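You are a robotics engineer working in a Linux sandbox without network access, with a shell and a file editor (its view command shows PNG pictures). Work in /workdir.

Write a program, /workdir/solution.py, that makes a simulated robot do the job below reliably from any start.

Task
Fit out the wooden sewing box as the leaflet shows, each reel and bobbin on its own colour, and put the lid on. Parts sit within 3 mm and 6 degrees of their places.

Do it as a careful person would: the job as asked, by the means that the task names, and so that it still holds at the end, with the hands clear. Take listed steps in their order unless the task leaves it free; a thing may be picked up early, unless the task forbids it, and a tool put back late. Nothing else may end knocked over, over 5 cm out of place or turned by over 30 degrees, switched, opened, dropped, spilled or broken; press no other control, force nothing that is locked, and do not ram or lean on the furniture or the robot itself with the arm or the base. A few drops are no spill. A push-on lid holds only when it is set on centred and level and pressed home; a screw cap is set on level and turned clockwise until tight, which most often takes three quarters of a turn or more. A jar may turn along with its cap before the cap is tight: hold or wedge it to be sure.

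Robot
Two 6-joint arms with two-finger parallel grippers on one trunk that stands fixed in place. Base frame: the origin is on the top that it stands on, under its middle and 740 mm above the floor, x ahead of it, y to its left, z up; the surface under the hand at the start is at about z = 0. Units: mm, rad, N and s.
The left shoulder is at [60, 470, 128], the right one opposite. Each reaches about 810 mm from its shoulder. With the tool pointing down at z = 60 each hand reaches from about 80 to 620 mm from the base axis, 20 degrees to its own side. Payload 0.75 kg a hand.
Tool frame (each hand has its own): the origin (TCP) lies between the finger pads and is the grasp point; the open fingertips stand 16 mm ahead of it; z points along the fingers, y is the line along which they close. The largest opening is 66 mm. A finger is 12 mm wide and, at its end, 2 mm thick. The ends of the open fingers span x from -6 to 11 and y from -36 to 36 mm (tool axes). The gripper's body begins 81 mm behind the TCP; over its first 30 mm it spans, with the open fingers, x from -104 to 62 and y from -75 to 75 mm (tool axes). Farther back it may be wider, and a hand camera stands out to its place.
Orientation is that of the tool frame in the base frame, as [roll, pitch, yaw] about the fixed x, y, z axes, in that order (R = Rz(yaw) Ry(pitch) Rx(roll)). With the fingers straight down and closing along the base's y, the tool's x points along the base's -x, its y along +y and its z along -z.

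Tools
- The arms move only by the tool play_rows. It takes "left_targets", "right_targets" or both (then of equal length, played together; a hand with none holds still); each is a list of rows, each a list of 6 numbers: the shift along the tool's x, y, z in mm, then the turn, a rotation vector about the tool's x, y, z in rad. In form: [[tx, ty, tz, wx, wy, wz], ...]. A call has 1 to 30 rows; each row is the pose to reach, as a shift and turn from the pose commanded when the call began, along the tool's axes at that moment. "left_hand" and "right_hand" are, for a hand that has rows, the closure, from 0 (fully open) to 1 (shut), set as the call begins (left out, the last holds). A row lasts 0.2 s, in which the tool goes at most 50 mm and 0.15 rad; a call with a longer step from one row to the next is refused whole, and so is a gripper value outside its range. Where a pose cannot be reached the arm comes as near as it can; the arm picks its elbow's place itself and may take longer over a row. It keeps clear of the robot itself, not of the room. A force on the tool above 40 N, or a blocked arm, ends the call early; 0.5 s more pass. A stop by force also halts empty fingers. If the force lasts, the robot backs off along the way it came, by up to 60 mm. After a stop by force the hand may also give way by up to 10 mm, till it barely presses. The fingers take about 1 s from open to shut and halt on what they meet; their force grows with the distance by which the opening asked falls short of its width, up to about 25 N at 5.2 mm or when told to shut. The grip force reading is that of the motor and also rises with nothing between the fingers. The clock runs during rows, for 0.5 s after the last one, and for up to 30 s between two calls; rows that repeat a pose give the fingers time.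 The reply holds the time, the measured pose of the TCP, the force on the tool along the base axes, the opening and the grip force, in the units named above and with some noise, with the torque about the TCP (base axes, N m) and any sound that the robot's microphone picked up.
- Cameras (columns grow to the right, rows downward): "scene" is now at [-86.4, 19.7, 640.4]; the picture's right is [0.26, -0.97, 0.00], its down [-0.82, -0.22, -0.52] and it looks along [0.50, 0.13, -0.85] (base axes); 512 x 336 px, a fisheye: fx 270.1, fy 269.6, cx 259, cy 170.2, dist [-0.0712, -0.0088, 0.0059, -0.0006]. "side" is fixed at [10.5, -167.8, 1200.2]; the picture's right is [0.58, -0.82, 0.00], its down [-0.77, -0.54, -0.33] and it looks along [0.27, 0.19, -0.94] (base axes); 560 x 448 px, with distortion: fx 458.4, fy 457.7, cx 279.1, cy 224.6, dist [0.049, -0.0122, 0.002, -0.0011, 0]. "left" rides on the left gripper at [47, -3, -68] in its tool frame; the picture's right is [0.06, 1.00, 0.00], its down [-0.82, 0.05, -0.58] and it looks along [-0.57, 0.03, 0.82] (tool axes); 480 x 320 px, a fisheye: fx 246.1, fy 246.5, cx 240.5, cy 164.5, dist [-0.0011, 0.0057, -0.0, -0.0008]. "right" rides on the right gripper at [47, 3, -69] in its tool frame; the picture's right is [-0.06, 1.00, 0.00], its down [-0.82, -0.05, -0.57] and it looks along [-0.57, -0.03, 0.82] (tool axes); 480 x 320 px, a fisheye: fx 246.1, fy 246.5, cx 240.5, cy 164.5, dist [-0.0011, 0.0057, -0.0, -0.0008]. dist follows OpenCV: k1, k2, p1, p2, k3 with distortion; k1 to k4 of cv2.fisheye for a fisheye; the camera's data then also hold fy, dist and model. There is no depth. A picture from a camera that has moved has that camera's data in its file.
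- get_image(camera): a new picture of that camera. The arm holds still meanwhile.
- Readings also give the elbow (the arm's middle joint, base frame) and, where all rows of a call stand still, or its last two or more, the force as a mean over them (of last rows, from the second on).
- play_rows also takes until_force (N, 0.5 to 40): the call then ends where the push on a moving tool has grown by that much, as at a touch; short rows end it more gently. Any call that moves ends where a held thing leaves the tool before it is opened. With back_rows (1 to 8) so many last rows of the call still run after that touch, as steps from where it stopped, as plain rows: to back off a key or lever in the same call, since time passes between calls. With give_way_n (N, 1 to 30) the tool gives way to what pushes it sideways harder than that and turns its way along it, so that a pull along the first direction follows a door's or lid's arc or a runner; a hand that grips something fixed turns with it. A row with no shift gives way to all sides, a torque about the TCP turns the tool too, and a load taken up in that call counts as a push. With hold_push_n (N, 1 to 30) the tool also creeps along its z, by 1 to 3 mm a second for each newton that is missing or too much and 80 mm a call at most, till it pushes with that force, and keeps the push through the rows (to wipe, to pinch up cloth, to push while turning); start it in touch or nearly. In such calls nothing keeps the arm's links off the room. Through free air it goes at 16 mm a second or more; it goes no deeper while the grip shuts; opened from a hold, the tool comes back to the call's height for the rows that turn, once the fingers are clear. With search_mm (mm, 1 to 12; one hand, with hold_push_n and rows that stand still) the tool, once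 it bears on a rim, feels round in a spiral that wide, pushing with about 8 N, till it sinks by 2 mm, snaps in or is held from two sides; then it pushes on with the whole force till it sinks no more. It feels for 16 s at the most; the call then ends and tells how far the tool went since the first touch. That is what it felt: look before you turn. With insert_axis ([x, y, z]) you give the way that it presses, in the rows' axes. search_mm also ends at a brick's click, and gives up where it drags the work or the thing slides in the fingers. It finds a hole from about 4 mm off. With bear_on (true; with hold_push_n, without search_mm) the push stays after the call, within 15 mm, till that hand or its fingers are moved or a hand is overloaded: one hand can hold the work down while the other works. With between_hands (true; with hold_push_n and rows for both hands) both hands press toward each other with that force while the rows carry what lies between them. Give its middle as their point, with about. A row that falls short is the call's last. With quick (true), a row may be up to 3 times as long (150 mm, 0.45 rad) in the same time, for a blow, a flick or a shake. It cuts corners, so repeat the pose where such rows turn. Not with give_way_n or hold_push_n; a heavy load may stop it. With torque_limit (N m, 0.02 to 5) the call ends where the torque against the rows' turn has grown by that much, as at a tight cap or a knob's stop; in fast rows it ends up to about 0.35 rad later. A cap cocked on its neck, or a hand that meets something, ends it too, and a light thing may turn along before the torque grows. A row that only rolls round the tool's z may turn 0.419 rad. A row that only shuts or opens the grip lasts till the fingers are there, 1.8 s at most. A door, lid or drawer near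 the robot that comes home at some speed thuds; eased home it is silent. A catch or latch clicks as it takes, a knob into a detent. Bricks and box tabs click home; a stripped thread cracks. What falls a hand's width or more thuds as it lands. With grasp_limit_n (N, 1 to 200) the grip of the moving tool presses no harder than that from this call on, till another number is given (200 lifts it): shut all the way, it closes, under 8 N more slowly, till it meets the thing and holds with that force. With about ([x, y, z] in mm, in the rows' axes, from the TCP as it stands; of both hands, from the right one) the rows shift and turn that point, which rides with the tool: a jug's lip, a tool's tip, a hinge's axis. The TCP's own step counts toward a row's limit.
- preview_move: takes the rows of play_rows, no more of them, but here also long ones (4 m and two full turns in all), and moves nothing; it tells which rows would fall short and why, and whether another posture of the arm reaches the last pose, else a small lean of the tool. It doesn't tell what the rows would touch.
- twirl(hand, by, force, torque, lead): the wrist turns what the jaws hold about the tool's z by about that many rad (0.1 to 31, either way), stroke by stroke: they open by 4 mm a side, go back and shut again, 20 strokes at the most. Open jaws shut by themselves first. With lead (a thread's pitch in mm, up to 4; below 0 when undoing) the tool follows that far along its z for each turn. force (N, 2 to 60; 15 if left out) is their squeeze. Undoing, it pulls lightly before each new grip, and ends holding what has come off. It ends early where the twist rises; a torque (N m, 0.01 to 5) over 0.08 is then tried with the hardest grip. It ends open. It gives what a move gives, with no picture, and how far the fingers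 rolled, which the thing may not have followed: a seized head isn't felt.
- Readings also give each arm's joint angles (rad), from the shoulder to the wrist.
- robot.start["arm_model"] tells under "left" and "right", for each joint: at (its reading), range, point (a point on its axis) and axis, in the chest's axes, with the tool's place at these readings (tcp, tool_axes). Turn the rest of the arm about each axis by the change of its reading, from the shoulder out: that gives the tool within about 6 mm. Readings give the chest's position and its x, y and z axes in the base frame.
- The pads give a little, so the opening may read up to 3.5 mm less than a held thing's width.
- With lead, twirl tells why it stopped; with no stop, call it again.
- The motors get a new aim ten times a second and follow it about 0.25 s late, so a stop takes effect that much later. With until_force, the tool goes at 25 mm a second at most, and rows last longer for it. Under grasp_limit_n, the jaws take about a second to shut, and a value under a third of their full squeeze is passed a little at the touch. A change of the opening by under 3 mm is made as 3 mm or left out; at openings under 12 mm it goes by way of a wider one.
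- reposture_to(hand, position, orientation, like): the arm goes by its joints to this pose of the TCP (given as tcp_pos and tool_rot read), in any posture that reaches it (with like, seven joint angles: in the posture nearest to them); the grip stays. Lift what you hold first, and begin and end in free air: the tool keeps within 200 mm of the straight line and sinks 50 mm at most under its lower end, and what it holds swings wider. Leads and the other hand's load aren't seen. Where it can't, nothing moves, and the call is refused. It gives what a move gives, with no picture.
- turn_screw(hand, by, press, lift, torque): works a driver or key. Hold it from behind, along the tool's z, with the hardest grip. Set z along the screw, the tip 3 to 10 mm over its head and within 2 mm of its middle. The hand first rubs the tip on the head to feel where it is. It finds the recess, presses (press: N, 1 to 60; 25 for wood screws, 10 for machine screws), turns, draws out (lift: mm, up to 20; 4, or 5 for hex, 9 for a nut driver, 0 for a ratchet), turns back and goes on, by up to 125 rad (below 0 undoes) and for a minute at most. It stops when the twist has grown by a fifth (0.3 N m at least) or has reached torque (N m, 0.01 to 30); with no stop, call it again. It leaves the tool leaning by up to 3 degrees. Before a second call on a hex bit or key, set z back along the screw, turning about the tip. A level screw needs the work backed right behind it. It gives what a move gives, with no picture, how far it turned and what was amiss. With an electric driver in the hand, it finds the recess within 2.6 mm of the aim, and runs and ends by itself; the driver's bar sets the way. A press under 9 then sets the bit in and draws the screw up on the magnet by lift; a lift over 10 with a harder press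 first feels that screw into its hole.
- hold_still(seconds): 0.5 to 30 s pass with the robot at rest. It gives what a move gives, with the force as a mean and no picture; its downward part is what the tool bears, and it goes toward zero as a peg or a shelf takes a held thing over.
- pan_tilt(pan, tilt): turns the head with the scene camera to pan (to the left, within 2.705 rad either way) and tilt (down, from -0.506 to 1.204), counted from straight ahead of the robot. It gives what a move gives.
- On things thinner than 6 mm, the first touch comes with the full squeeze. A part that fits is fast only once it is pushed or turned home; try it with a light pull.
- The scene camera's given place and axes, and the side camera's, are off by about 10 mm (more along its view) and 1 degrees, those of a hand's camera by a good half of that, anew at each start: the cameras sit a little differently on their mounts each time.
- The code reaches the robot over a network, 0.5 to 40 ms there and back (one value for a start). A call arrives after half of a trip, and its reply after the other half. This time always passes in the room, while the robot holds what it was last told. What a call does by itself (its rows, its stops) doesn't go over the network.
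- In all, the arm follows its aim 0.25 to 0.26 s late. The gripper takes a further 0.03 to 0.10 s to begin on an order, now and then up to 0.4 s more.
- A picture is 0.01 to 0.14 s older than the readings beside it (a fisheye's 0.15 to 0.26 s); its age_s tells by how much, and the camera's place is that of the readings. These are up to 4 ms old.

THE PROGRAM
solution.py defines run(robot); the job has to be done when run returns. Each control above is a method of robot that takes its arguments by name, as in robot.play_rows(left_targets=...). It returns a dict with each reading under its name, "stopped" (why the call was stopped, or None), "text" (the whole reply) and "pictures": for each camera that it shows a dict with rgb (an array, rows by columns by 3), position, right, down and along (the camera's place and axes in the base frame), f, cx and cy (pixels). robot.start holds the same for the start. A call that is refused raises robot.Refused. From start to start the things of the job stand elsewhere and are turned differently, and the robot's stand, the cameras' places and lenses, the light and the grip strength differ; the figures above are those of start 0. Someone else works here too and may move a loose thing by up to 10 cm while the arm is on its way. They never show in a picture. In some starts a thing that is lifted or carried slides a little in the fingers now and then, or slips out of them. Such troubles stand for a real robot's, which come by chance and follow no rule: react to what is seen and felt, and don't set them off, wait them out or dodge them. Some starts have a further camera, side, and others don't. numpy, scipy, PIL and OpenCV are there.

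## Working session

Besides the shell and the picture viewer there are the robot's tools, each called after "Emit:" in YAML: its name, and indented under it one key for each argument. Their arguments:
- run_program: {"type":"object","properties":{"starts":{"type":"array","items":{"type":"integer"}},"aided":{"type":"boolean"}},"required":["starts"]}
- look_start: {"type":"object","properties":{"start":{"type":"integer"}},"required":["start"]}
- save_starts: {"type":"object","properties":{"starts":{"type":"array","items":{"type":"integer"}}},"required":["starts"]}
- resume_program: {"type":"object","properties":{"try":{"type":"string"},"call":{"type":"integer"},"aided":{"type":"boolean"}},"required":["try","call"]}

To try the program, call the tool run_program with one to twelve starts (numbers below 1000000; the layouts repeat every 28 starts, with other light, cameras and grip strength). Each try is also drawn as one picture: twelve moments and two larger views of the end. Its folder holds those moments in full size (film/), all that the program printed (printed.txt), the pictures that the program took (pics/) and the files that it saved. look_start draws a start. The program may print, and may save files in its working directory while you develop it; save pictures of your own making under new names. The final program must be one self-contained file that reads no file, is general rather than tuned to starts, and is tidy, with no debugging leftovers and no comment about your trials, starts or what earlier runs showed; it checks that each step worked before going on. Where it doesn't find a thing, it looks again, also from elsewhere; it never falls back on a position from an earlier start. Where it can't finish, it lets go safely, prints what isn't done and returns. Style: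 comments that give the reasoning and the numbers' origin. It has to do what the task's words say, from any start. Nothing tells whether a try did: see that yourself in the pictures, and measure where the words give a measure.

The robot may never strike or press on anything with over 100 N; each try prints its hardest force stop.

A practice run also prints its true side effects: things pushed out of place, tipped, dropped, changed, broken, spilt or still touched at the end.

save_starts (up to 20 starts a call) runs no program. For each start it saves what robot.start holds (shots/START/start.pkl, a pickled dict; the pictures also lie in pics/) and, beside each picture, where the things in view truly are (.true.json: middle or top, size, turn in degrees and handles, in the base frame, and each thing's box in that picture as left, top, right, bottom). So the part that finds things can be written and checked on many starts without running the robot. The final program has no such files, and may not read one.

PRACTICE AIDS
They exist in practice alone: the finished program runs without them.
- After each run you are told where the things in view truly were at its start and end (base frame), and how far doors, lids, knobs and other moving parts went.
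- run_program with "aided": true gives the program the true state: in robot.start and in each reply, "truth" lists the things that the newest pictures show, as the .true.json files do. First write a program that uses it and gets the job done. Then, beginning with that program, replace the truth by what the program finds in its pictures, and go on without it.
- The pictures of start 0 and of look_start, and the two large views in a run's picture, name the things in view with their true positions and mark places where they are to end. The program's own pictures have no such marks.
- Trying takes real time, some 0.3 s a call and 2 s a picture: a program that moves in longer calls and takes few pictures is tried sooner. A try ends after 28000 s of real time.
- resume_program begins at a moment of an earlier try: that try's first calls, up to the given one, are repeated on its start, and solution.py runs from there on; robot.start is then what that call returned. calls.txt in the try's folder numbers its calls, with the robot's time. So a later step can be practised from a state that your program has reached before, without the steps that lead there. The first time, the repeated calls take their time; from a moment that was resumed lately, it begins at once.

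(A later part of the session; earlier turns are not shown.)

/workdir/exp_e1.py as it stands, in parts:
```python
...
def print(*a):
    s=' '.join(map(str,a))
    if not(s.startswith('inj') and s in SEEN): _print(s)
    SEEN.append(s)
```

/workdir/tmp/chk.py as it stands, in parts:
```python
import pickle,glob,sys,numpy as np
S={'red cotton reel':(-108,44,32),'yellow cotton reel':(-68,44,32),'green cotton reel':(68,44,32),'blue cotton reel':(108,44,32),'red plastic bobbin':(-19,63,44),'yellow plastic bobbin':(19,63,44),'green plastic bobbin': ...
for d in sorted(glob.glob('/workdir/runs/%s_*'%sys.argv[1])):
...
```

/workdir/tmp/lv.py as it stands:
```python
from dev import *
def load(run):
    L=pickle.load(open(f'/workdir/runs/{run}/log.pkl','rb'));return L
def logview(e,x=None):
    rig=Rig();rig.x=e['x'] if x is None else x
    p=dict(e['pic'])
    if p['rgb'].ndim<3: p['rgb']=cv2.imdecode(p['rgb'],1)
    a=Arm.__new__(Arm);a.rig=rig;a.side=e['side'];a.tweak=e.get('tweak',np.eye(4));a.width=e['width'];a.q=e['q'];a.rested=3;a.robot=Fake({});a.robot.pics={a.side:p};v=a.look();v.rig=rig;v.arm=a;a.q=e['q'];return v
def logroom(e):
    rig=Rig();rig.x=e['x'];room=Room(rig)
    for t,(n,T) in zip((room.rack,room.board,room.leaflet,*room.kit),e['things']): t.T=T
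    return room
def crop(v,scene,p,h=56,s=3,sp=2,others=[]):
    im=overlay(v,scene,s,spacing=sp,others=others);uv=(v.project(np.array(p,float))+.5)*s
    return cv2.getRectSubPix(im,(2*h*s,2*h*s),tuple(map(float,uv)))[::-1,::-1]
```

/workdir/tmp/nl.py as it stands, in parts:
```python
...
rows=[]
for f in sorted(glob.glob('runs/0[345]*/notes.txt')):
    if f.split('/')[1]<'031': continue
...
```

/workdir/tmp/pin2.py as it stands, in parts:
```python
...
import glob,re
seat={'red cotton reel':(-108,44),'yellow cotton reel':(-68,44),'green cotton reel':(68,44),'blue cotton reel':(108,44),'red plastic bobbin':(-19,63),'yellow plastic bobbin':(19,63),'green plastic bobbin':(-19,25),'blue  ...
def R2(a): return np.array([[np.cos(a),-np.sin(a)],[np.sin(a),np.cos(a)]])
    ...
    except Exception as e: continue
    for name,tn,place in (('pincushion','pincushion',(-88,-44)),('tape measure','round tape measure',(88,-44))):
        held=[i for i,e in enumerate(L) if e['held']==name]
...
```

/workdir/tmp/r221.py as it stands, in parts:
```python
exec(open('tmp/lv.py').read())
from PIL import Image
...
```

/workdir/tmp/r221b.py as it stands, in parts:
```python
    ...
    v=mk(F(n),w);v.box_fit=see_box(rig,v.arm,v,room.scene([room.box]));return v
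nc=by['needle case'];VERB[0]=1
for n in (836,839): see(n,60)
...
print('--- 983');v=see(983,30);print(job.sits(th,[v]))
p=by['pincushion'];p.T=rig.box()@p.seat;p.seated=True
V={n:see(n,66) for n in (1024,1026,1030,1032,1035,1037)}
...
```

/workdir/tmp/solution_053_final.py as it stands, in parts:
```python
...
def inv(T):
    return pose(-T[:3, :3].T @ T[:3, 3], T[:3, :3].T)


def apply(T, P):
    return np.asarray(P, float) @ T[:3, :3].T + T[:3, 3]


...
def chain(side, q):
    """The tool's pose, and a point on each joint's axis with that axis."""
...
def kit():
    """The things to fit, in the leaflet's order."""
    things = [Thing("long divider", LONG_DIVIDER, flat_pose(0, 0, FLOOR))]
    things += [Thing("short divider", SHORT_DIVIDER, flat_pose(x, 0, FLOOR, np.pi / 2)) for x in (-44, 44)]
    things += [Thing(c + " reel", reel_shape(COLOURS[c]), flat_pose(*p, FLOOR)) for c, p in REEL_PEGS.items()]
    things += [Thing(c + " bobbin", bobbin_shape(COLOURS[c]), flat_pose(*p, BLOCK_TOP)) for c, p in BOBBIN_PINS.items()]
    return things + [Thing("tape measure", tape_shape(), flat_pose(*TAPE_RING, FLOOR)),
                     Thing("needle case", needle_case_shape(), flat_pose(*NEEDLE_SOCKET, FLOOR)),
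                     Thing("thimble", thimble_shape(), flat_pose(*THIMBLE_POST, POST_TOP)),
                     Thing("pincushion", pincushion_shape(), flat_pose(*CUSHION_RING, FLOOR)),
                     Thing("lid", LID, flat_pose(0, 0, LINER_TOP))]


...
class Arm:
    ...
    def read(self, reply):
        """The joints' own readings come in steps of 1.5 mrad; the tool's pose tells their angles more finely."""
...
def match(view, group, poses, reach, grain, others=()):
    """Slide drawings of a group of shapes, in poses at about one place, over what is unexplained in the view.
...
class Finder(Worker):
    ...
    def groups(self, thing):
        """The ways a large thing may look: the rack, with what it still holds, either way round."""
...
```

```bash
cd /workdir; cat > tmp/nl2.py <<'E'
import glob,re,numpy as np,collections
C=collections.Counter();odd=[]
for f in sorted(glob.glob('runs/0[345]*/notes.txt')):
    run=f.split('/')[1]
    if run<'032': continue
    L=open(f).read().split('\n');S=[]
    for i,l in enumerate(L):
        m=re.match(r' *(\d+) sits (\D+) (\d+) (\d+) (\S+) (\S+) (\S+) (\S+) (\S+)',l)
        if m:
            name=m[2];n,count=int(m[3]),int(m[4]);share,exact,aside,rise,lean=map(float,m.groups()[4:])
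            there='True' in L[i+1] if 'there' in L[i+1] else True
            small=any(k in name for k in('reel','bobbin','needle','thimble'))
            low=rise<(7.5 if small and n>1 else 2.5)
            if there and aside<2.8 and low and (small or lean<5.5) and count>20 and share>.45: v=True
            else: v=False if count>60 and (share>max(.45,exact+.12) or exact<.2 and name!='yellow bobbin' or not there) else None
            S.append((name,n,v,l))
    for k,s in enumerate(S):
        nx=S[k+1] if k+1<len(S) else None
        if s[2] is True or nx is None or nx[0]!=s[0] or nx[1]<s[1]:
            C[s[0],s[2]]+=1
            if s[2] is None: odd.append((run,s[3]))
for n in sorted({k[0] for k in C}): print(n,[C[n,v] for v in (True,None,False)])
for o in odd: print(*o)
E
python tmp/nl2.py; cat > tmp/nl3.py <<'E'
exec(open('tmp/lv.py').read())
import re
N={'needle case':'needle case','thimble':'silver thimble','tape measure':'round tape measure','pincushion':'pincushion'}
for f in sorted(glob.glob('runs/0[345]*/notes.txt')):
    run=f.split('/')[1]
    if run<'032': continue
    hits=[(int(l.split()[0])-1,l) for l in open(f) if ' load ' in l and l.split()[3]!=l.split()[4]]
    if not hits: continue
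    try: L=load(run)['log']
    except Exception: continue
    for i,l in hits:
        e=L[i]
        if not e['held']: continue
        rel=[]
        for j in (i-1,i):
            ee=L[j];nm=N.get(e['held'],e['held'].replace(' reel',' cotton reel').replace(' bobbin',' plastic bobbin'))
            t=[t for t in ee['truth'] or [] if t['name']==nm]
            if t and ee['held']==e['held'] and ee['side']==e['side']: rel.append(apply(inv(chain(ee['side'],ee['q'])[0]),np.array(t[0]['centre'],float)))
            else: rel.append(None)
        print(run,i,e['held'],'|',' '.join(l.split()[2:-2]),'| true',rel[1]-rel[0] if rel[0] is not None and rel[1] is not None else ('fresh' if L[i-1]['held']!=e['held'] else '?'))
E
./py tmp/nl3.py
```

```text
blue bobbin [149, 0, 0]
blue reel [145, 0, 0]
green bobbin [145, 0, 0]
green reel [149, 2, 0]
lid [139, 0, 0]
long divider [231, 0, 1]
needle case [146, 0, 0]
pincushion [140, 0, 1]
red bobbin [146, 0, 0]
red reel [145, 0, 0]
short divider [447, 0, 1]
tape measure [147, 2, 0]
thimble [166, 0, 0]
yellow bobbin [99, 54, 0]
yellow reel [144, 0, 0]
033_start0 148 sits yellow bobbin 4 193 0.37 0.35 0.31 -1.19 1.73
033_start13 286 sits green reel 2 289 0.45 0.46 0.48 -0.09 2.59
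033_start13 288 sits yellow bobbin 4 217 0.32 0.28 0.23 -0.64 1.11
033_start13 462 sits yellow bobbin 4 229 0.25 0.25 0.65 -0.11 2.63
033_start4 249 sits yellow bobbin 4 266 0.30 0.26 1.10 -1.04 3.42
033_start4 277 sits tape measure 4 750 0.33 0.32 0.76 0.62 0.84
033_start4 281 sits tape measure 4 739 0.31 0.31 0.33 2.31 5.50
034_start102 110 sits yellow bobbin 4 327 0.27 0.29 0.16 -0.64 0.30
034_start103 210 sits yellow bobbin 4 267 0.31 0.30 0.26 -1.20 0.85
034_start107 206 sits yellow bobbin 4 275 0.39 0.37 0.20 -1.12 2.27
034_start108 117 sits yellow bobbin 4 195 0.42 0.40 0.54 -0.96 1.41
034_start108 186 sits yellow bobbin 4 127 0.40 0.37 0.82 -0.56 1.98
034_start109 180 sits yellow bobbin 4 198 0.44 0.38 0.11 -1.07 2.62
034_start111 193 sits yellow bobbin 4 208 0.41 0.38 0.87 -0.91 4.11
034_start96 276 sits yellow bobbin 4 227 0.37 0.18 0.44 -1.91 3.62
034_start99 344 sits yellow bobbin 4 265 0.40 0.34 0.57 -1.40 3.47
036_start100 184 sits yellow bobbin 4 206 0.39 0.37 0.38 -1.24 1.52
036_start111 175 sits yellow bobbin 2 62 0.45 0.42 0.44 -0.28 1.56
036_start112 172 sits yellow bobbin 4 180 0.41 0.40 0.20 -1.55 2.50
036_start113 188 sits yellow bobbin 4 231 0.32 0.24 0.79 -1.22 3.50
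036_start115 120 sits yellow bobbin 4 291 0.42 0.36 0.80 -0.49 3.05
036_start4 121 sits yellow bobbin 4 264 0.30 0.26 0.35 -0.94 1.72
036_start4 180 sits yellow bobbin 4 271 0.34 0.29 0.57 -1.46 3.23
036_start96 124 sits yellow bobbin 4 230 0.31 0.09 0.70 -2.05 4.48
036_start96 136 sits yellow bobbin 4 143 0.45 0.11 0.69 -2.30 3.67
036_start96 324 sits yellow bobbin 4 229 0.42 0.26 0.62 -2.07 4.26
036_start98 135 sits yellow bobbin 4 254 0.34 0.31 0.73 -0.87 1.50
037_start119 102 sits yellow bobbin 4 292 0.33 0.31 0.56 -0.60 2.83
037_start120 168 sits yellow bobbin 4 196 0.36 0.27 0.66 -1.21 3.63
037_start121 157 sits yellow bobbin 4 236 0.44 0.41 0.47 -1.10 1.58
037_start4 117 sits yellow bobbin 1 64 0.45 0.47 0.63 -0.49 3.05
037_start4 176 sits yellow bobbin 4 284 0.37 0.31 0.23 -0.70 3.63
037_start96 206 sits yellow bobbin 4 289 0.30 0.29 1.25 -0.97 4.42
037_start99 160 sits yellow bobbin 4 298 0.25 0.21 1.16 -0.72 5.12
038_start107 206 sits yellow bobbin 4 269 0.39 0.37 0.21 -1.39 1.43
038_start115 122 sits yellow bobbin 4 286 0.42 0.36 0.71 -0.59 2.08
038_start117 188 sits yellow bobbin 4 284 0.36 0.28 0.41 -1.15 4.29
038_start119 107 sits yellow bobbin 4 279 0.32 0.30 0.39 -0.95 2.48
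038_start4 147 sits yellow bobbin 4 261 0.37 0.23 0.52 -1.14 4.25
038_start98 128 sits yellow bobbin 4 252 0.31 0.26 0.72 -0.84 1.42
038_start99 144 sits yellow bobbin 4 316 0.23 0.21 0.72 -0.72 5.65
039_start113 124 sits yellow bobbin 4 283 0.35 0.33 1.02 -0.69 5.31
039_start113 212 sits yellow bobbin 4 266 0.36 0.29 0.65 -1.11 1.90
039_start120 135 sits yellow bobbin 4 234 0.35 0.33 0.95 0.48 3.19
039_start120 196 sits yellow bobbin 4 196 0.35 0.30 0.17 -1.09 3.84
039_start120 223 sits yellow bobbin 4 208 0.35 0.30 0.21 -1.05 3.43
039_start121 259 sits yellow bobbin 3 162 0.45 0.41 0.50 -0.79 1.63
039_start4 139 sits yellow bobbin 4 253 0.27 0.24 1.07 -1.25 3.34
039_start4 205 sits yellow bobbin 4 252 0.38 0.28 0.74 -1.79 5.63
041_start152 176 sits yellow bobbin 4 231 0.42 0.32 0.10 -2.23 5.79
042_start153 174 sits yellow bobbin 4 220 0.36 0.33 0.32 -0.53 1.52
042_start156 192 sits yellow bobbin 4 181 0.36 0.27 0.32 -1.57 3.10
042_start158 113 sits yellow bobbin 4 314 0.29 0.27 0.85 0.25 2.08
042_start158 188 sits yellow bobbin 4 248 0.31 0.25 0.68 -1.71 4.44
042_start159 134 sits yellow bobbin 4 306 0.21 0.20 1.30 -0.44 5.27
042_start160 168 sits yellow bobbin 4 153 0.35 0.43 0.64 -0.58 2.04
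042_start163 177 sits yellow bobbin 4 281 0.38 0.36 0.79 -0.68 2.53
045_start174 189 sits green reel 2 247 0.45 0.44 0.69 0.80 0.83
032_start0 28 long divider | 57 0.37 0.47 [-0.1 0. 0.3 0.4 -0.2 -0.4] | true fresh
032_start0 32 long divider | 115 0.62 0.63 [-0.2 0.1 -0.1 -0.1 -0.1 0.1] | true fresh
032_start0 33 long divider | 113 0.42 0.53 [-0. 0.2 0. -0. -0. 0.1] | true [3.76 3.57 1.6 ]
032_start0 52 short divider | 72 0.24 0.41 [-0. 0.3 -0. -0. -0. 0.1] | true fresh
032_start0 53 short divider | 57 0.54 0.48 [0. 0.1 0. 0. 0. 0. ] | true [ 165.82 -179.9   -83.75]
032_start13 26 long divider | 47 0.15 0.53 [-0. 0. 0. -0.1 0. -0.1] | true [ 0.39  0.25 -0.3 ]
032_start13 42 short divider | 39 0.36 0.46 [-0.1 0.1 -0. -0.2 0. 0. ] | true [ 151.87 -173.37  -94.63]
032_start13 57 short divider | 46 0.59 0.60 [ 0. 0.1 0.1 0.2 -0.1 0. ] | true fresh
032_start3 34 long divider | 93 0.57 0.67 [-0. 0.2 0. -0.1 -0. -0.1] | true [-6.47 -2.04 -0.05]
032_start3 54 short divider | 65 0.32 0.63 [-0.7 -0. -3.8 0.6 3. 0.2] | true [ -38.61 -228.19   10.52]
032_start8 19 long divider | 42 0.12 0.44 [-0. 0.2 -0. -0. -0. 0.2] | true [0.79 0.57 0.81]
033_start0 29 long divider | 54 0.30 0.62 [-2.9 0.1 -0.8 -0.2 6.9 -0. ] | true fresh
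033_start0 30 long divider | 4 0.50 0.44 [ 0. 0.1 0. -0.1 -0. 0. ] | true [2.52 4.87 1.34]
033_start0 33 long divider | 123 0.57 0.66 [-0.1 0.5 0.1 -0.5 1.2 0.4] | true fresh
033_start0 34 long divider | 127 0.31 0.50 [-0. -0. -0.1 0.7 0. -0.3] | true [2.68 3.2  2.37]
033_start0 49 short divider | 56 0.14 0.54 [-0.1 0. -0.3 0.5 -0. 0.6] | true fresh
033_start0 50 short divider | 59 0.51 0.59 [ 0. 0. 0. -0.1 0. 0.1] | true [ 166.82 -176.13  -85.99]
033_start0 86 short divider | 103 0.38 0.70 [-6.4 0.6 3.2 -1.1 3.3 -0.8] | true [-5.3  10.4   9.55]
033_start0 90 short divider | 41 0.49 0.50 [-0. 0. 0. 0.1 0. 0.1] | true [-5.73  1.98 -1.48]
033_start0 117 yellow bobbin | 54 0.59 0.65 [ 0. 0.2 0.2 0. -0.3 -0. ] | true fresh
033_start0 157 lid | 189 0.06 0.82 [ 2.6 -0. 6.7 -1.1 -0.5 -2.1] | true ?
033_start10 27 long divider | 42 0.60 0.64 [-0.3 0. 0.1 0.2 -0.1 0.3] | true fresh
033_start10 28 long divider | 45 0.18 0.49 [-0. -0. 0. -0.2 -0. 0.1] | true [0.92 0.85 0.26]
033_start10 47 short divider | 39 0.49 0.46 [-0.3 0.2 0.1 0.5 -0.1 0.3] | true fresh
033_start10 48 short divider | 42 0.26 0.40 [-0. -0. 0. -0.3 -0. -0.1] | true [177.84  82.19 -47.25]
033_start10 63 short divider | 39 0.44 0.51 [-0.3 0.3 0.1 0.1 0.1 0.3] | true fresh
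033_start10 64 short divider | 42 0.45 0.66 [ 1. -1.1 0.2 1.4 -1.1 0.1] | true [-3.61 -1.48  0.45]
033_start10 95 green reel | 225 0.57 0.56 [ 0.1 -0. -0. 0. 0.2 -0. ] | true [ 5.73 -6.8   1.88]
033_start10 103 green reel | 241 0.59 0.60 [ 0.2 -0.1 -0. 0. 0.1 -0. ] | true [ 4.42 -3.19  0.86]
033_start10 104 green reel | 218 0.61 0.63 [ 0.2 -0.1 -0.2 0.1 -0.1 -0. ] | true [-0.59 -0.33 -0.34]
033_start10 108 red bobbin | 74 0.46 0.48 [-1.5 0.3 -1.1 0.1 -0.2 -0. ] | true fresh
033_start10 114 red bobbin | 75 0.00 0.30 [-0.4 -0.1 -0. -0. 0. 0. ] | true fresh
033_start10 115 red bobbin | 72 0.01 0.48 [-0.1 -0. -0. 0. 0. -0. ] | true [-4.64 -3.79 -2.79]
033_start10 116 red bobbin | 70 0.09 0.50 [-1.1 -0.1 -0.4 0. 0.1 -0. ] | true [-0.36 -0.27 -0.75]
033_start10 129 tape measure | 180 0.53 0.54 [ 0.1 -0.1 -0.1 0.1 0.2 -0. ] | true [7.39 3.3  0.71]
033_start13 30 long divider | 47 0.15 0.43 [ 0. -0.1 0. 0. -0. -0.1] | true [ 0.94 -0.67  0.46]
033_start13 45 short divider | 43 0.60 0.57 [-0. 0.2 -0.1 -0.1 0. -0. ] | true fresh
033_start13 46 short divider | 40 0.40 0.44 [-0.1 0.1 -0. -0.2 0.1 -0. ] | true [ 150.12 -173.92  -94.66]
033_start13 61 short divider | 43 0.60 0.66 [0. 0.2 0.1 0.1 0. 0.1] | true fresh
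033_start13 84 green reel | 152 0.60 0.59 [-0.5 -0.1 0.2 0.2 -0. -0.1] | true fresh
033_start13 85 green reel | 154 0.58 0.59 [-0.1 -0. -0. -0. 0. 0. ] | true [ 2.96  1.29 -0.47]
033_start13 93 green reel | 194 0.48 0.57 [-0. -0.1 0.2 0. 0. -0. ] | true [ 2.18  3.78 -4.78]
033_start13 102 green reel | 210 0.60 0.62 [-0.2 0.1 0.1 -0.1 -0.2 -0. ] | true [0.43 0.4  0.67]
033_start13 111 yellow bobbin | 39 0.46 0.49 [ 0.1 0.1 0.1 0. 0. -0. ] | true [-11.53   3.72   1.08]
033_start13 116 pincushion | 171 0.53 0.64 [ 0.2 -0.2 -0.5 -0.9 -1.8 0.1] | true fresh
033_start3 34 long divider | 96 0.57 0.69 [-0. 0.1 -0. -0.1 0. -0.1] | true [-7.09 -2.73 -1.2 ]
033_start3 50 short divider | 63 0.33 0.56 [-0.6 0.6 -4.6 -0. 3.5 0.5] | true [ -40.38 -231.14   10.19]
033_start3 72 short divider | 69 0.41 0.64 [ 0.8 0.1 -4.9 0.4 3.2 0.1] | true [ 0.65  1.5  -0.37]
033_start3 97 yellow reel | 161 0.53 0.62 [-0. 0. -0.7 0. 0.1 -0. ] | true [-3.12  5.88 -1.83]
033_start3 105 yellow reel | 204 0.56 0.76 [ 0. -0. -0. -0. 0.1 -0. ] | true [4.24 2.85 0.41]
033_start3 106 yellow reel | 210 0.60 0.73 [ 0.1 -0.2 -0. 0.2 0.1 0. ] | true [-0.38 -0.82  0.58]
033_start3 284 thimble | 34 0.62 0.91 [-1. -0. -0.5 -0.1 -0.1 -0. ] | true fresh
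033_start4 38 long divider | 117 0.32 0.54 [ 0.3 0.1 0.4 0.5 -0.1 -0. ] | true fresh
033_start4 72 short divider | 34 0.53 0.57 [ 0. -0.2 -0.1 1.3 -0.1 -0.7] | true fresh
033_start4 73 short divider | 42 0.50 0.52 [-0. 0. -0. -0.5 -0. -0.3] | true [-145.16  213.43  -16.57]
033_start4 133 short divider | 18 0.22 0.64 [ 0.6 1.6 -1.6 -0.6 -1. -0.1] | true fresh
033_start4 134 short divider | 16 0.25 0.42 [ 0. -1.8 0. 0.5 0. 0. ] | true [ -2.32   3.97 -13.13]
033_start4 194 short divider | 8 0.25 0.75 [ 4.2 1.3 1.1 -0.8 -2.2 0.1] | true fresh
033_start4 195 short divider | 15 0.27 0.67 [-1.4 -0.6 -3.1 0.5 -7.2 -0.4] | true [ 6.   -1.83  7.95]
033_start4 196 short divider | 76 0.55 0.70 [ 0. -0.3 0. 0.2 -0.1 -0.1] | true [ 2.97 -0.82  4.73]
033_start4 197 short divider | 16 0.00 0.38 [-0. -1. -0. 0.2 0. 0.4] | true [-203.67   25.66  151.54]
033_start4 201 short divider | 103 0.45 0.72 [-0.8 1.7 -2.7 -0.4 0.7 1.3] | true fresh
033_start4 202 short divider | 63 0.41 0.61 [-0. -1.7 -0.1 0.3 -0. -0.9] | true [ 198.7  -547.26  -32.42]
033_start4 218 short divider | 43 0.30 0.67 [-0.6 0.1 -1.3 0.7 -4.5 -0.4] | true [ 4.85 -1.02  1.21]
033_start4 244 yellow bobbin | 43 0.60 0.49 [0.3 0.1 0.2 0. 0. 0. ] | true [-0.02 -0.1   0.2 ]
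033_start4 255 green bobbin | 40 0.42 0.44 [ 0.5 0.4 -0.6 0.2 -0.6 -0. ] | true fresh
033_start4 271 tape measure | 169 0.43 0.52 [ 0.1 0.1 -0.1 -0. 0. 0. ] | true [ 2.12 -0.85  1.09]
033_start4 272 tape measure | 180 0.47 0.49 [-0.1 0.1 -0.1 -0.1 -0. 0. ] | true [ 0.35 -0.17 -0.68]
033_start5 33 long divider | 69 0.23 0.30 [ 2.5 0.3 -1.3 0.3 -1.9 0. ] | true fresh
033_start5 34 long divider | 74 0.14 0.42 [ 0.1 0.2 0.1 -0.1 0. 0. ] | true [-7.36  0.34 22.3 ]
033_start5 38 long divider | 73 0.12 0.48 [ 0.1 -0.2 -0.1 0. -0. 0.2] | true fresh
033_start5 39 long divider | 75 0.07 0.27 [ 0.2 0.2 0.1 -0. 0. -0.1] | true [ 0.24  0.77 -0.31]
033_start5 43 long divider | 69 0.13 0.27 [ 0.1 -0.1 0.1 -0. 0. 0.2] | true fresh
033_start5 44 long divider | 79 0.13 0.27 [ 0.1 0.2 0.2 -0.1 0.1 -0. ] | true [-0.11 -0.73  0.29]
033_start5 48 long divider | 71 0.10 0.42 [ 0.1 -0.1 0. -0. -0. 0.1] | true fresh
033_start5 49 long divider | 75 0.13 0.36 [ 0.1 0.1 0.1 -0. 0. 0. ] | true [ 0.25 -0.3  -0.38]
033_start5 53 long divider | 66 0.06 0.27 [ 0.2 -0. 0.1 -0. 0. 0.1] | true fresh
033_start5 54 long divider | 74 0.04 0.28 [ 0.1 0. 0. -0. 0. 0. ] | true [-0.9   0.2  -0.33]
033_start5 58 long divider | 75 0.08 0.27 [ 0.2 0.2 0.1 -0. 0. -0.1] | true fresh
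033_start5 59 long divider | 77 0.14 0.28 [ 0.1 0.4 0.2 -0.1 0.1 -0.2] | true [ 0.03  0.21 -0.28]
033_start5 63 long divider | 78 0.13 0.29 [ 0.2 0.4 0.2 -0.1 0.1 -0.2] | true fresh
033_start5 64 long divider | 77 0.14 0.27 [ 0.1 0.3 0.1 -0.1 0.1 -0.1] | true [-0.22  0.11  0.52]
033_start5 68 long divider | 77 0.13 0.27 [ 0.1 0.4 0.2 -0.1 0.1 -0.2] | true fresh
033_start6 40 green reel | 182 0.49 0.51 [ 1.2 -0. -1.7 -0.1 -0.8 0. ] | true fresh
033_start6 50 green reel | 240 0.60 0.63 [-0. -0.1 0.1 -0. -0.1 0. ] | true [ 0.02 -0.11 -0.53]
033_start6 51 green reel | 239 0.59 0.66 [ 0.1 -0.1 -0. -0. -0.1 0. ] | true [-0.56 -0.31  0.65]
033_start9 118 red reel | 240 0.59 0.60 [-0.4 0.4 -0.4 0.1 -0.7 -0. ] | true fresh
033_start9 120 red reel | 232 0.55 0.54 [ 0.2 0.1 0.2 -0. 0.3 0. ] | true [0.07 0.4  0.28]
034_start100 20 long divider | 118 0.61 0.81 [ 1.5 -0.3 -1.2 0.2 -0.3 -0.1] | true fresh
034_start100 21 long divider | 87 0.41 0.74 [ 0.7 0.5 -5. 0.4 -1.6 0.4] | true [ 3.72 -3.75  0.21]
034_start100 41 short divider | 68 0.62 0.87 [-0.2 0.2 -3.3 0.2 0.9 0. ] | true [176.38   0.23 -17.  ]
034_start100 57 short divider | 72 0.46 0.69 [ 0.3 0. -1.9 0. -0.8 -0. ] | true [-13.46  -4.97  -3.89]
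034_start102 78 yellow reel | 203 0.57 0.79 [-1.9 -0. 0.6 0. -1.9 0. ] | true [-0.26 -7.33 -1.77]
034_start102 84 green reel | 249 0.44 0.70 [-4.2 -0.1 1.5 0.2 -0.5 -0. ] | true fresh
034_start102 127 red bobbin | 63 0.37 0.57 [-1.6 0.1 2.2 -0.1 -1.4 0. ] | true [4.32 4.89 3.31]
034_start105 175 pincushion | 154 0.28 0.57 [-1.2 -0.1 3. -0.3 0.7 0. ] | true [ 0.17 -0.81 -0.21]
034_start107 42 short divider | 123 0.36 0.71 [-0.4 0.1 1.9 0.7 6.4 -0.5] | true fresh
034_start107 109 yellow reel | 213 0.53 0.79 [-2.2 0. 0.6 -0.1 -2.1 -0. ] | true [3.62 0.55 1.11]
034_start107 192 thimble | 50 0.50 0.86 [ 2.1 -0.1 -3.6 -0.3 -1. 0. ] | true [ 0.83 -0.78 -0.84]
034_start107 198 pincushion | 151 0.36 0.58 [-3.2 0.2 2.3 -0. -1.7 0. ] | true [-2.88  1.39  1.32]
034_start108 122 green bobbin | 64 0.47 0.68 [-0.7 -0. 0.6 0.4 -4.2 -0. ] | true [-0.35 -0.09  0.2 ]
034_start109 33 long divider | 44 0.32 0.57 [-4.4 0.3 -3.2 1.8 -5.3 -0.5] | true [-6.91 -0.42  2.7 ]
034_start109 165 thimble | 42 0.62 0.95 [ 1.8 0. -2.4 -0.3 1.5 0. ] | true [ 0.12  0.53 -0.32]
034_start109 173 pincushion | 141 0.23 0.55 [-0.8 0. 3.3 -0.6 4. 0. ] | true [-0.14  0.17 -0.01]
034_start110 88 yellow reel | 215 0.52 0.79 [-2.5 -0.1 1.6 0.1 -2.1 -0. ] | true [-0.29  0.49  0.11]
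034_start110 133 blue reel | 218 0.38 0.62 [ 0.1 -0.2 4.6 0.2 0.8 -0. ] | true [-6.98  8.1   3.95]
034_start110 230 lid | 273 0.27 0.78 [ 0.8 -0. 5.7 -0.1 -0.6 0.1] | true fresh
034_start111 119 yellow bobbin | 49 0.45 0.67 [-0.1 -0.1 -1.1 0.2 -3.7 0. ] | true [ 0.68  0.22 -0.37]
034_start111 198 lid | 241 0.09 0.80 [ 0.7 0.1 5.1 -0. -0. -0.2] | true ?
034_start96 45 short divider | 25 0.60 0.89 [-0.1 0.1 -3.1 -0. 5.1 0.1] | true fresh
034_start96 50 short divider | 14 0.57 0.79 [ 1.8 -0. -2.4 0.4 0.3 -0.1] | true fresh
034_start96 54 short divider | 65 0.20 0.58 [ -2.5 -0.5 -4.1 -0.3 -11.3 -0.1] | true fresh
034_start96 55 short divider | 63 0.37 0.72 [-0.3 0.5 -0.2 -0.3 0.6 0.1] | true [-337.75  175.08  -54.44]
034_start96 244 yellow reel | 198 0.58 0.85 [-2.3 0.1 0.7 -0.1 -2.2 0. ] | true [ 2.71 -0.45 -2.82]
034_start96 409 lid | 283 0.36 0.66 [-2.8 1.5 3.6 -0.1 -0.1 -0. ] | true ?
034_start98 55 short divider | 53 0.45 0.76 [-1.6 0.3 -1.9 -0.3 -1.1 -0.1] | true [-107.9   228.4   -29.79]
034_start98 142 short divider | 32 0.38 0.60 [-1.2 0.1 -2.2 0.9 -0. -0.1] | true [ 1.71 -1.04  3.54]
034_start98 143 short divider | 25 0.44 0.68 [-0.5 0. -0.6 0. -5.7 -0.8] | true [ 0.12 -0.04  0.89]
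034_start98 144 short divider | 36 0.11 0.67 [-0.1 -0. 0. 0. -0.5 -0. ] | true [ 0.91 -0.26  0.35]
034_start98 145 short divider | 60 0.35 0.71 [ 2.2 -0.2 2.4 -0.4 6.3 1.1] | true [-311.99 -551.35  179.81]
034_start99 45 short divider | 73 0.34 0.61 [-0.9 -0.3 -0.9 1.2 4. -0. ] | true fresh
034_start99 50 short divider | 47 0.09 0.67 [-0.1 0.8 -1.7 1.4 -4.5 0.4] | true [-209.96  205.16  -46.68]
034_start99 111 short divider | 46 0.33 0.63 [-1.4 -0. -2.5 0.6 15. 0.6] | true [ 0.95 -2.04  3.19]
034_start99 176 short divider | 3 0.33 0.65 [ 0.7 1.3 -0.9 -0.5 -0.6 -0.6] | true [ 1.73 -0.63  2.35]
034_start99 177 short divider | 3 0.33 0.57 [ 1.4 -1.7 1.4 -0.3 -1.2 0.6] | true [ 0.3  -0.49  0.6 ]
034_start99 207 short divider | 63 0.43 0.75 [ 1.3 0.4 -5.7 0.1 1.7 0.3] | true [-0.23  0.57  1.06]
034_start99 239 blue reel | 119 0.39 0.76 [ 2. 0.9 -2.2 0.2 -1.8 0.3] | true fresh
034_start99 265 red reel | 186 0.49 0.72 [ 0.7 0.2 -3.1 -0.2 0.4 0. ] | true [ 1.07 -2.38 -0.18]
036_start100 21 long divider | 91 0.29 0.77 [ 2.3 0.4 -3.8 0.1 -0.7 0.1] | true [ 3.69 -2.44 -0.35]
036_start100 41 short divider | 71 0.61 0.87 [-0.7 0.5 -5.8 0.1 1.9 0.2] | true [174.43   0.34 -15.25]
036_start100 57 short divider | 65 0.34 0.56 [-0.1 0.5 -3.7 0. -5.2 0.4] | true [-13.66  -4.55  -4.41]
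036_start100 162 needle case | 89 0.55 0.77 [ 0.8 -0.2 -5.2 -0.4 -1.1 0. ] | true [-0.73 -0.2   0.37]
036_start107 43 short divider | 131 0.31 0.56 [-0.2 -0. 0.1 0.7 5.4 -0. ] | true fresh
036_start107 91 yellow reel | 206 0.53 0.74 [-2.8 -0.2 0.9 0.3 -2.6 0. ] | true [ 0.89 -0.25  0.16]
036_start107 113 blue reel | 158 0.03 0.55 [-3.6 0. 7.1 0.1 -2.5 -0. ] | true [-1.47  1.37  6.82]
036_start107 177 needle case | 102 0.48 0.77 [ 1.5 0.5 -3. -0.1 0.8 0. ] | true [-0.51 -0.95 -0.89]
036_start107 185 thimble | 52 0.54 0.82 [ 2.1 0.1 -3.5 -0.3 -1.2 0. ] | true [ 5.53 -1.16  1.6 ]
036_start107 205 thimble | 51 0.57 0.84 [ 1.6 0.2 -2.8 -1.4 -1.3 0. ] | true [6.27 1.33 1.27]
036_start107 214 pincushion | 149 0.36 0.56 [-2.9 0.2 2. -0.5 -1. 0. ] | true [-3.64  2.23  0.75]
036_start111 125 blue bobbin | 52 0.44 0.66 [ 1.7 -0.2 -2.1 0.2 -10.7 0. ] | true [-8.46 -2.16  4.99]
036_start111 126 blue bobbin | 57 0.35 0.60 [-0.4 0.1 2.6 0.3 8.8 0. ] | true [-0.88 -0.22 -1.02]
036_start112 31 long divider | 94 0.46 0.82 [ 3.7 -0.1 -2.2 -0.2 1.2 0.1] | true [3.53 2.52 2.18]
036_start113 121 short divider | 47 0.40 0.86 [-1.1 0.1 0.1 -0. 1.5 -0. ] | true [-132.68  342.44  -37.88]
036_start113 137 short divider | 68 0.56 0.78 [-0.9 -0. -3.1 0.6 2.6 0.1] | true [-1.79  1.25 -0.69]
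036_start113 169 blue reel | 225 0.46 0.68 [ 0.3 0. 3.8 -0.1 0.4 0. ] | true [-0.63  0.34 -0.69]
036_start114 41 short divider | 63 0.59 0.92 [-2.3 -0.1 -3.6 -0.7 3.2 -0.2] | true [ -89.32 -213.25   10.05]
036_start114 165 pincushion | 142 0.33 0.62 [-0.2 0.2 2.3 0.2 3.4 -0. ] | true [ 0.08 -0.08  0.11]
036_start115 86 yellow reel | 208 0.54 0.78 [-2.2 0.1 0.6 0. -2.3 0. ] | true [4.09 1.7  1.7 ]
036_start115 155 needle case | 101 0.42 0.74 [-2.4 0.2 4.5 -0.9 -0.6 0. ] | true [ 0.42 -0.32 -0.19]
036_start115 204 lid | 262 0.08 0.79 [ 0.5 0. 5.9 -0. -0. 0.2] | true ?
036_start116 109 yellow bobbin | 46 0.07 0.69 [ 0.3 0. 6.4 0. 3. -0. ] | true [-0.61  1.26  7.16]
036_start4 48 short divider | 54 0.35 0.75 [ 0.9 0.4 0.8 -2.2 19.6 0.7] | true fresh
036_start4 49 short divider | 50 0.30 0.77 [ -1.9 -0.3 -5.4 1.4 -14.8 -1.1] | true [ 0.12 -0.11 13.11]
036_start4 50 short divider | 58 0.43 0.67 [-0. 0.2 -1. -0.2 -1.5 0.2] | true [-148.64  201.13  -40.03]
036_start4 66 short divider | 41 0.29 0.71 [-2.5 0.1 -4.9 0.7 1.9 -0.4] | true [ 4.73 -0.98  2.2 ]
036_start96 48 short divider | 56 0.46 0.78 [ 1.9 1.5 0.1 -0.4 1.5 0.7] | true [-329.42  180.87  -29.61]
036_start96 64 short divider | 60 0.35 0.60 [-0.6 -0.8 -2. 1.4 1.8 -0.5] | true [ 5.88 -3.42  4.06]
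036_start96 293 tape measure | 174 0.13 0.64 [ 1.8 -0.2 4. 0.5 0.4 -0. ] | true [ 0.09 -0.03  4.91]
036_start98 55 short divider | 44 0.50 0.80 [-0.2 0.1 -1.6 0.2 1.8 0.2] | true [-108.59  226.36  -31.15]
036_start98 94 yellow reel | 200 0.52 0.81 [-3.2 -0.4 0.7 0.5 -3.7 0. ] | true [ 0.21  0.03 -0.3 ]
036_start98 203 lid | 292 0.09 0.88 [ -6.1 0.5 3.1 -1.7 -15.3 -1.7] | true fresh
036_start99 28 long divider | 116 0.48 0.74 [ 3.3 0.4 -1.9 -0.5 1. 0.2] | true [-3.92 -2.59 -0.09]
036_start99 49 short divider | 56 0.45 0.85 [-0.5 0.3 -0.7 -0.8 1.1 -0.4] | true [-220.76  140.63  -61.35]
036_start99 64 short divider | 57 0.35 0.62 [-3.7 -1.4 -3.9 -0.1 6.7 -0.1] | true fresh
037_start113 91 yellow reel | 210 0.54 0.74 [-3.4 0.2 1.3 -0.2 -3.3 0. ] | true [-0.26  1.09  1.92]
037_start113 110 red reel | 203 0.47 0.70 [-0.8 0.3 3.6 -0.5 -1. -0. ] | true [0.36 1.16 5.36]
037_start113 193 lid | 249 0.47 0.73 [ 1.4 0. 2.6 -0.4 -0.1 -1.6] | true ?
037_start114 167 pincushion | 148 0.27 0.56 [-1.9 -0. 3. 0.9 -0.7 0. ] | true [ 0.15 -0.48 -0.59]
037_start117 94 yellow reel | 211 0.57 0.79 [-1.8 0.1 1. -0. -1.7 0. ] | true [-0.68  2.18  0.83]
037_start120 115 green bobbin | 47 0.62 0.88 [ 1.6 -0.1 -3. -0.1 -2.6 -0. ] | true [ 0.29 -0.37  0.96]
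037_start120 161 pincushion | 151 0.32 0.58 [-1.3 0.1 2.9 -0.6 -0.5 -0. ] | true [ 1.36 -0.24 -0.05]
037_start121 150 pincushion | 150 0.25 0.67 [-0.5 -0.2 2.8 -0.2 3. 0. ] | true [ 1.18  0.48 -0.49]
037_start122 95 green reel | 151 0.39 0.62 [ 1.7 -0. -2.6 0. 7.7 -0. ] | true fresh
037_start4 115 yellow bobbin | 42 0.33 0.60 [-0. 0. 1.6 0.1 3.9 -0. ] | true [-0.45 -0.36  0.32]
037_start96 106 yellow reel | 200 0.58 0.82 [-2.2 0.1 0.8 -0.1 -1.9 0. ] | true [ 2.32 -0.51 -2.23]
037_start98 94 yellow reel | 200 0.51 0.75 [-3.2 -0.4 0.5 0.4 -3.8 0. ] | true [ 0.28 -0.54  0.91]
037_start98 202 lid | 270 0.10 0.82 [ -6.2 0.6 1. -0.8 -14.6 0.3] | true fresh
037_start99 137 red reel | 184 0.48 0.70 [ 0.8 -0.3 -3. 0.5 1.7 -0.1] | true [ 2.29 -1.82 -0.68]
038_start107 188 thimble | 52 0.46 0.78 [ 1.9 0.1 -3. -1. -0.7 0. ] | true [ 6.06 -0.99  1.75]
038_start107 198 pincushion | 160 0.34 0.59 [-3.3 -0.1 1.5 0.6 -3.8 -0. ] | true [ -5.26 -11.09   1.02]
038_start111 141 needle case | 100 0.44 0.66 [ 0.4 -0.2 2.4 0.3 7.1 -0. ] | true [-10.2    0.58   2.53]
038_start113 267 needle case | 87 0.40 0.85 [ -9.6 0.1 -11.4 -0.5 -20.4 -0. ] | true [ 0.82 -0.08 -1.04]
038_start115 89 yellow reel | 207 0.53 0.79 [-2.4 0.1 1.2 -0. -2. 0. ] | true [3.85 0.67 0.77]
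038_start116 114 yellow bobbin | 44 0.43 0.69 [ 0.9 0.1 0.2 -0.1 5.1 0. ] | true [-0.12 -0.03 -0.3 ]
038_start116 140 tape measure | 178 0.17 0.71 [ 1.1 -0.1 5.2 0.1 -0.7 -0. ] | true [ 5.15 -0.42  6.06]
038_start116 179 lid | 277 0.23 0.76 [ 1. 0.1 3.3 0.2 -0. 0.2] | true ?
038_start117 87 yellow reel | 212 0.59 0.81 [-1.9 0.1 0.9 -0.1 -1.9 0. ] | true [-0.81  1.54 -0.02]
038_start118 130 blue bobbin | 45 0.40 0.62 [-0.2 -0.1 0.6 -0.3 -4.6 -0. ] | true [-0.15  0.28  0.3 ]
038_start118 135 red bobbin | 58 0.50 0.77 [ 0.3 -0.1 2.9 0.1 0.8 0. ] | true [-11.85  -3.71   3.18]
038_start122 97 green reel | 260 0.20 0.66 [-2.8 0.1 -1.9 0.2 -0.7 -0. ] | true fresh
038_start122 120 yellow bobbin | 68 0.47 0.70 [-1.8 0.2 2.7 0. -0.8 -0. ] | true [-2.13  1.    4.64]
038_start122 140 red bobbin | 68 0.40 0.60 [-2.4 0.2 3.3 -0.1 -2.7 0. ] | true [-0.98 -1.58  1.96]
038_start122 142 red bobbin | 66 0.33 0.70 [ -0.5 -0. -3.2 -0.4 -13. 0. ] | true [-1.66  0.38  0.9 ]
038_start98 200 lid | 277 0.09 0.78 [ -6.5 0.6 1.4 -0.9 -14.9 0.3] | true fresh
038_start99 91 yellow reel | 215 0.53 0.79 [-2.6 0.3 1.8 -0.3 -2. 0. ] | true [1.1  0.3  0.03]
038_start99 119 red reel | 178 0.40 0.61 [ 2. -0.2 -3.3 0.2 5.5 -0. ] | true fresh
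039_start113 141 blue bobbin | 50 0.54 0.78 [ 1. -0.2 1.7 0.1 0.8 0. ] | true [1.78 0.61 3.69]
039_start113 240 lid | 307 0.49 0.84 [ 1.8 -0.1 3.7 -0.5 0.1 -1.8] | true ?
039_start121 214 pincushion | 161 0.24 0.74 [-1.6 -0.2 4. -0.6 0.8 0. ] | true [ 1.41  0.53 -0.24]
039_start122 94 green reel | 184 0.38 0.62 [ 1.1 0.1 -1. -0.7 3.9 0.1] | true [ 9.51 -8.83  1.58]
039_start122 139 yellow bobbin | 68 0.50 0.73 [-1.9 0.1 2.8 -0.1 -1.5 0. ] | true [-2.4   0.55  4.66]
039_start122 142 yellow bobbin | 62 0.39 0.67 [-0.1 -0.1 1.2 0.2 3.2 -0. ] | true [-0.4  -0.42 -0.03]
039_start122 208 needle case | 55 0.47 0.97 [ 7.7 0.1 2.1 -0.3 11.2 -0. ] | true fresh
039_start96 105 yellow reel | 204 0.56 0.86 [-2.3 0.1 0.7 -0.1 -2.2 -0. ] | true [ 2.48 -0.32 -2.36]
039_start96 154 blue bobbin | 47 0.43 0.74 [ 1.4 -0.5 -5.2 -0.2 -18.3 -0. ] | true [ 0.52 -0.52  0.43]
042_start154 149 tape measure | 185 0.20 0.84 [ 0.9 0.1 6.9 -0.6 2.3 0. ] | true [-0.78  0.46  5.05]
042_start154 164 needle case | 115 0.41 0.64 [-1.3 -0.2 8.4 0.4 2.5 -0. ] | true fresh
042_start154 197 lid | 294 0.14 0.86 [ -4.8 0.5 1. -0.9 -11.6 0.4] | true fresh
042_start155 135 red reel | 170 0.39 0.60 [ 1.3 -0.1 -3.3 0.6 2.8 -0.1] | true fresh
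042_start156 108 yellow bobbin | 46 0.41 0.64 [ 0.3 -0.1 2.8 0.3 1.1 -0. ] | true [-3.58  0.66  3.08]
042_start159 104 yellow reel | 197 0.62 0.83 [-2. 0. 1. 0.1 -1.7 0. ] | true [-0.31  0.15 -0.53]
042_start159 165 needle case | 56 0.27 0.56 [-2.8 -0. 0. -0.4 3. -0. ] | true fresh
042_start162 179 pincushion | 156 0.22 0.63 [-0.2 0.8 5.7 -2.9 2.5 0.1] | true [-0.01  0.29  0.1 ]
042_start163 162 thimble | 46 0.61 0.87 [ 1.2 -0. -0.9 -0. 2.5 0. ] | true [4.45 0.27 2.38]
042_start164 182 lid | 318 0.08 0.71 [2.9 0. 6.2 1.1 0.1 2.7] | true ?
045_start174 85 green reel | 249 0.12 0.64 [ 3.4 -0.3 5.3 0.6 2.5 -0. ] | true [-9.91  0.14  9.99]
048_start202 90 yellow reel | 218 0.46 0.73 [-0.5 -3.9 0.6 5.1 -0.5 0. ] | true [-0.32  0.41 -0.68]
048_start202 114 blue reel | 217 0.43 0.78 [-1.1 -4.4 -1.1 7.6 -1.1 0. ] | true fresh
048_start202 170 needle case | 68 0.46 0.69 [ -6.6 -0. -7.9 0.6 -13.5 0. ] | true fresh
```

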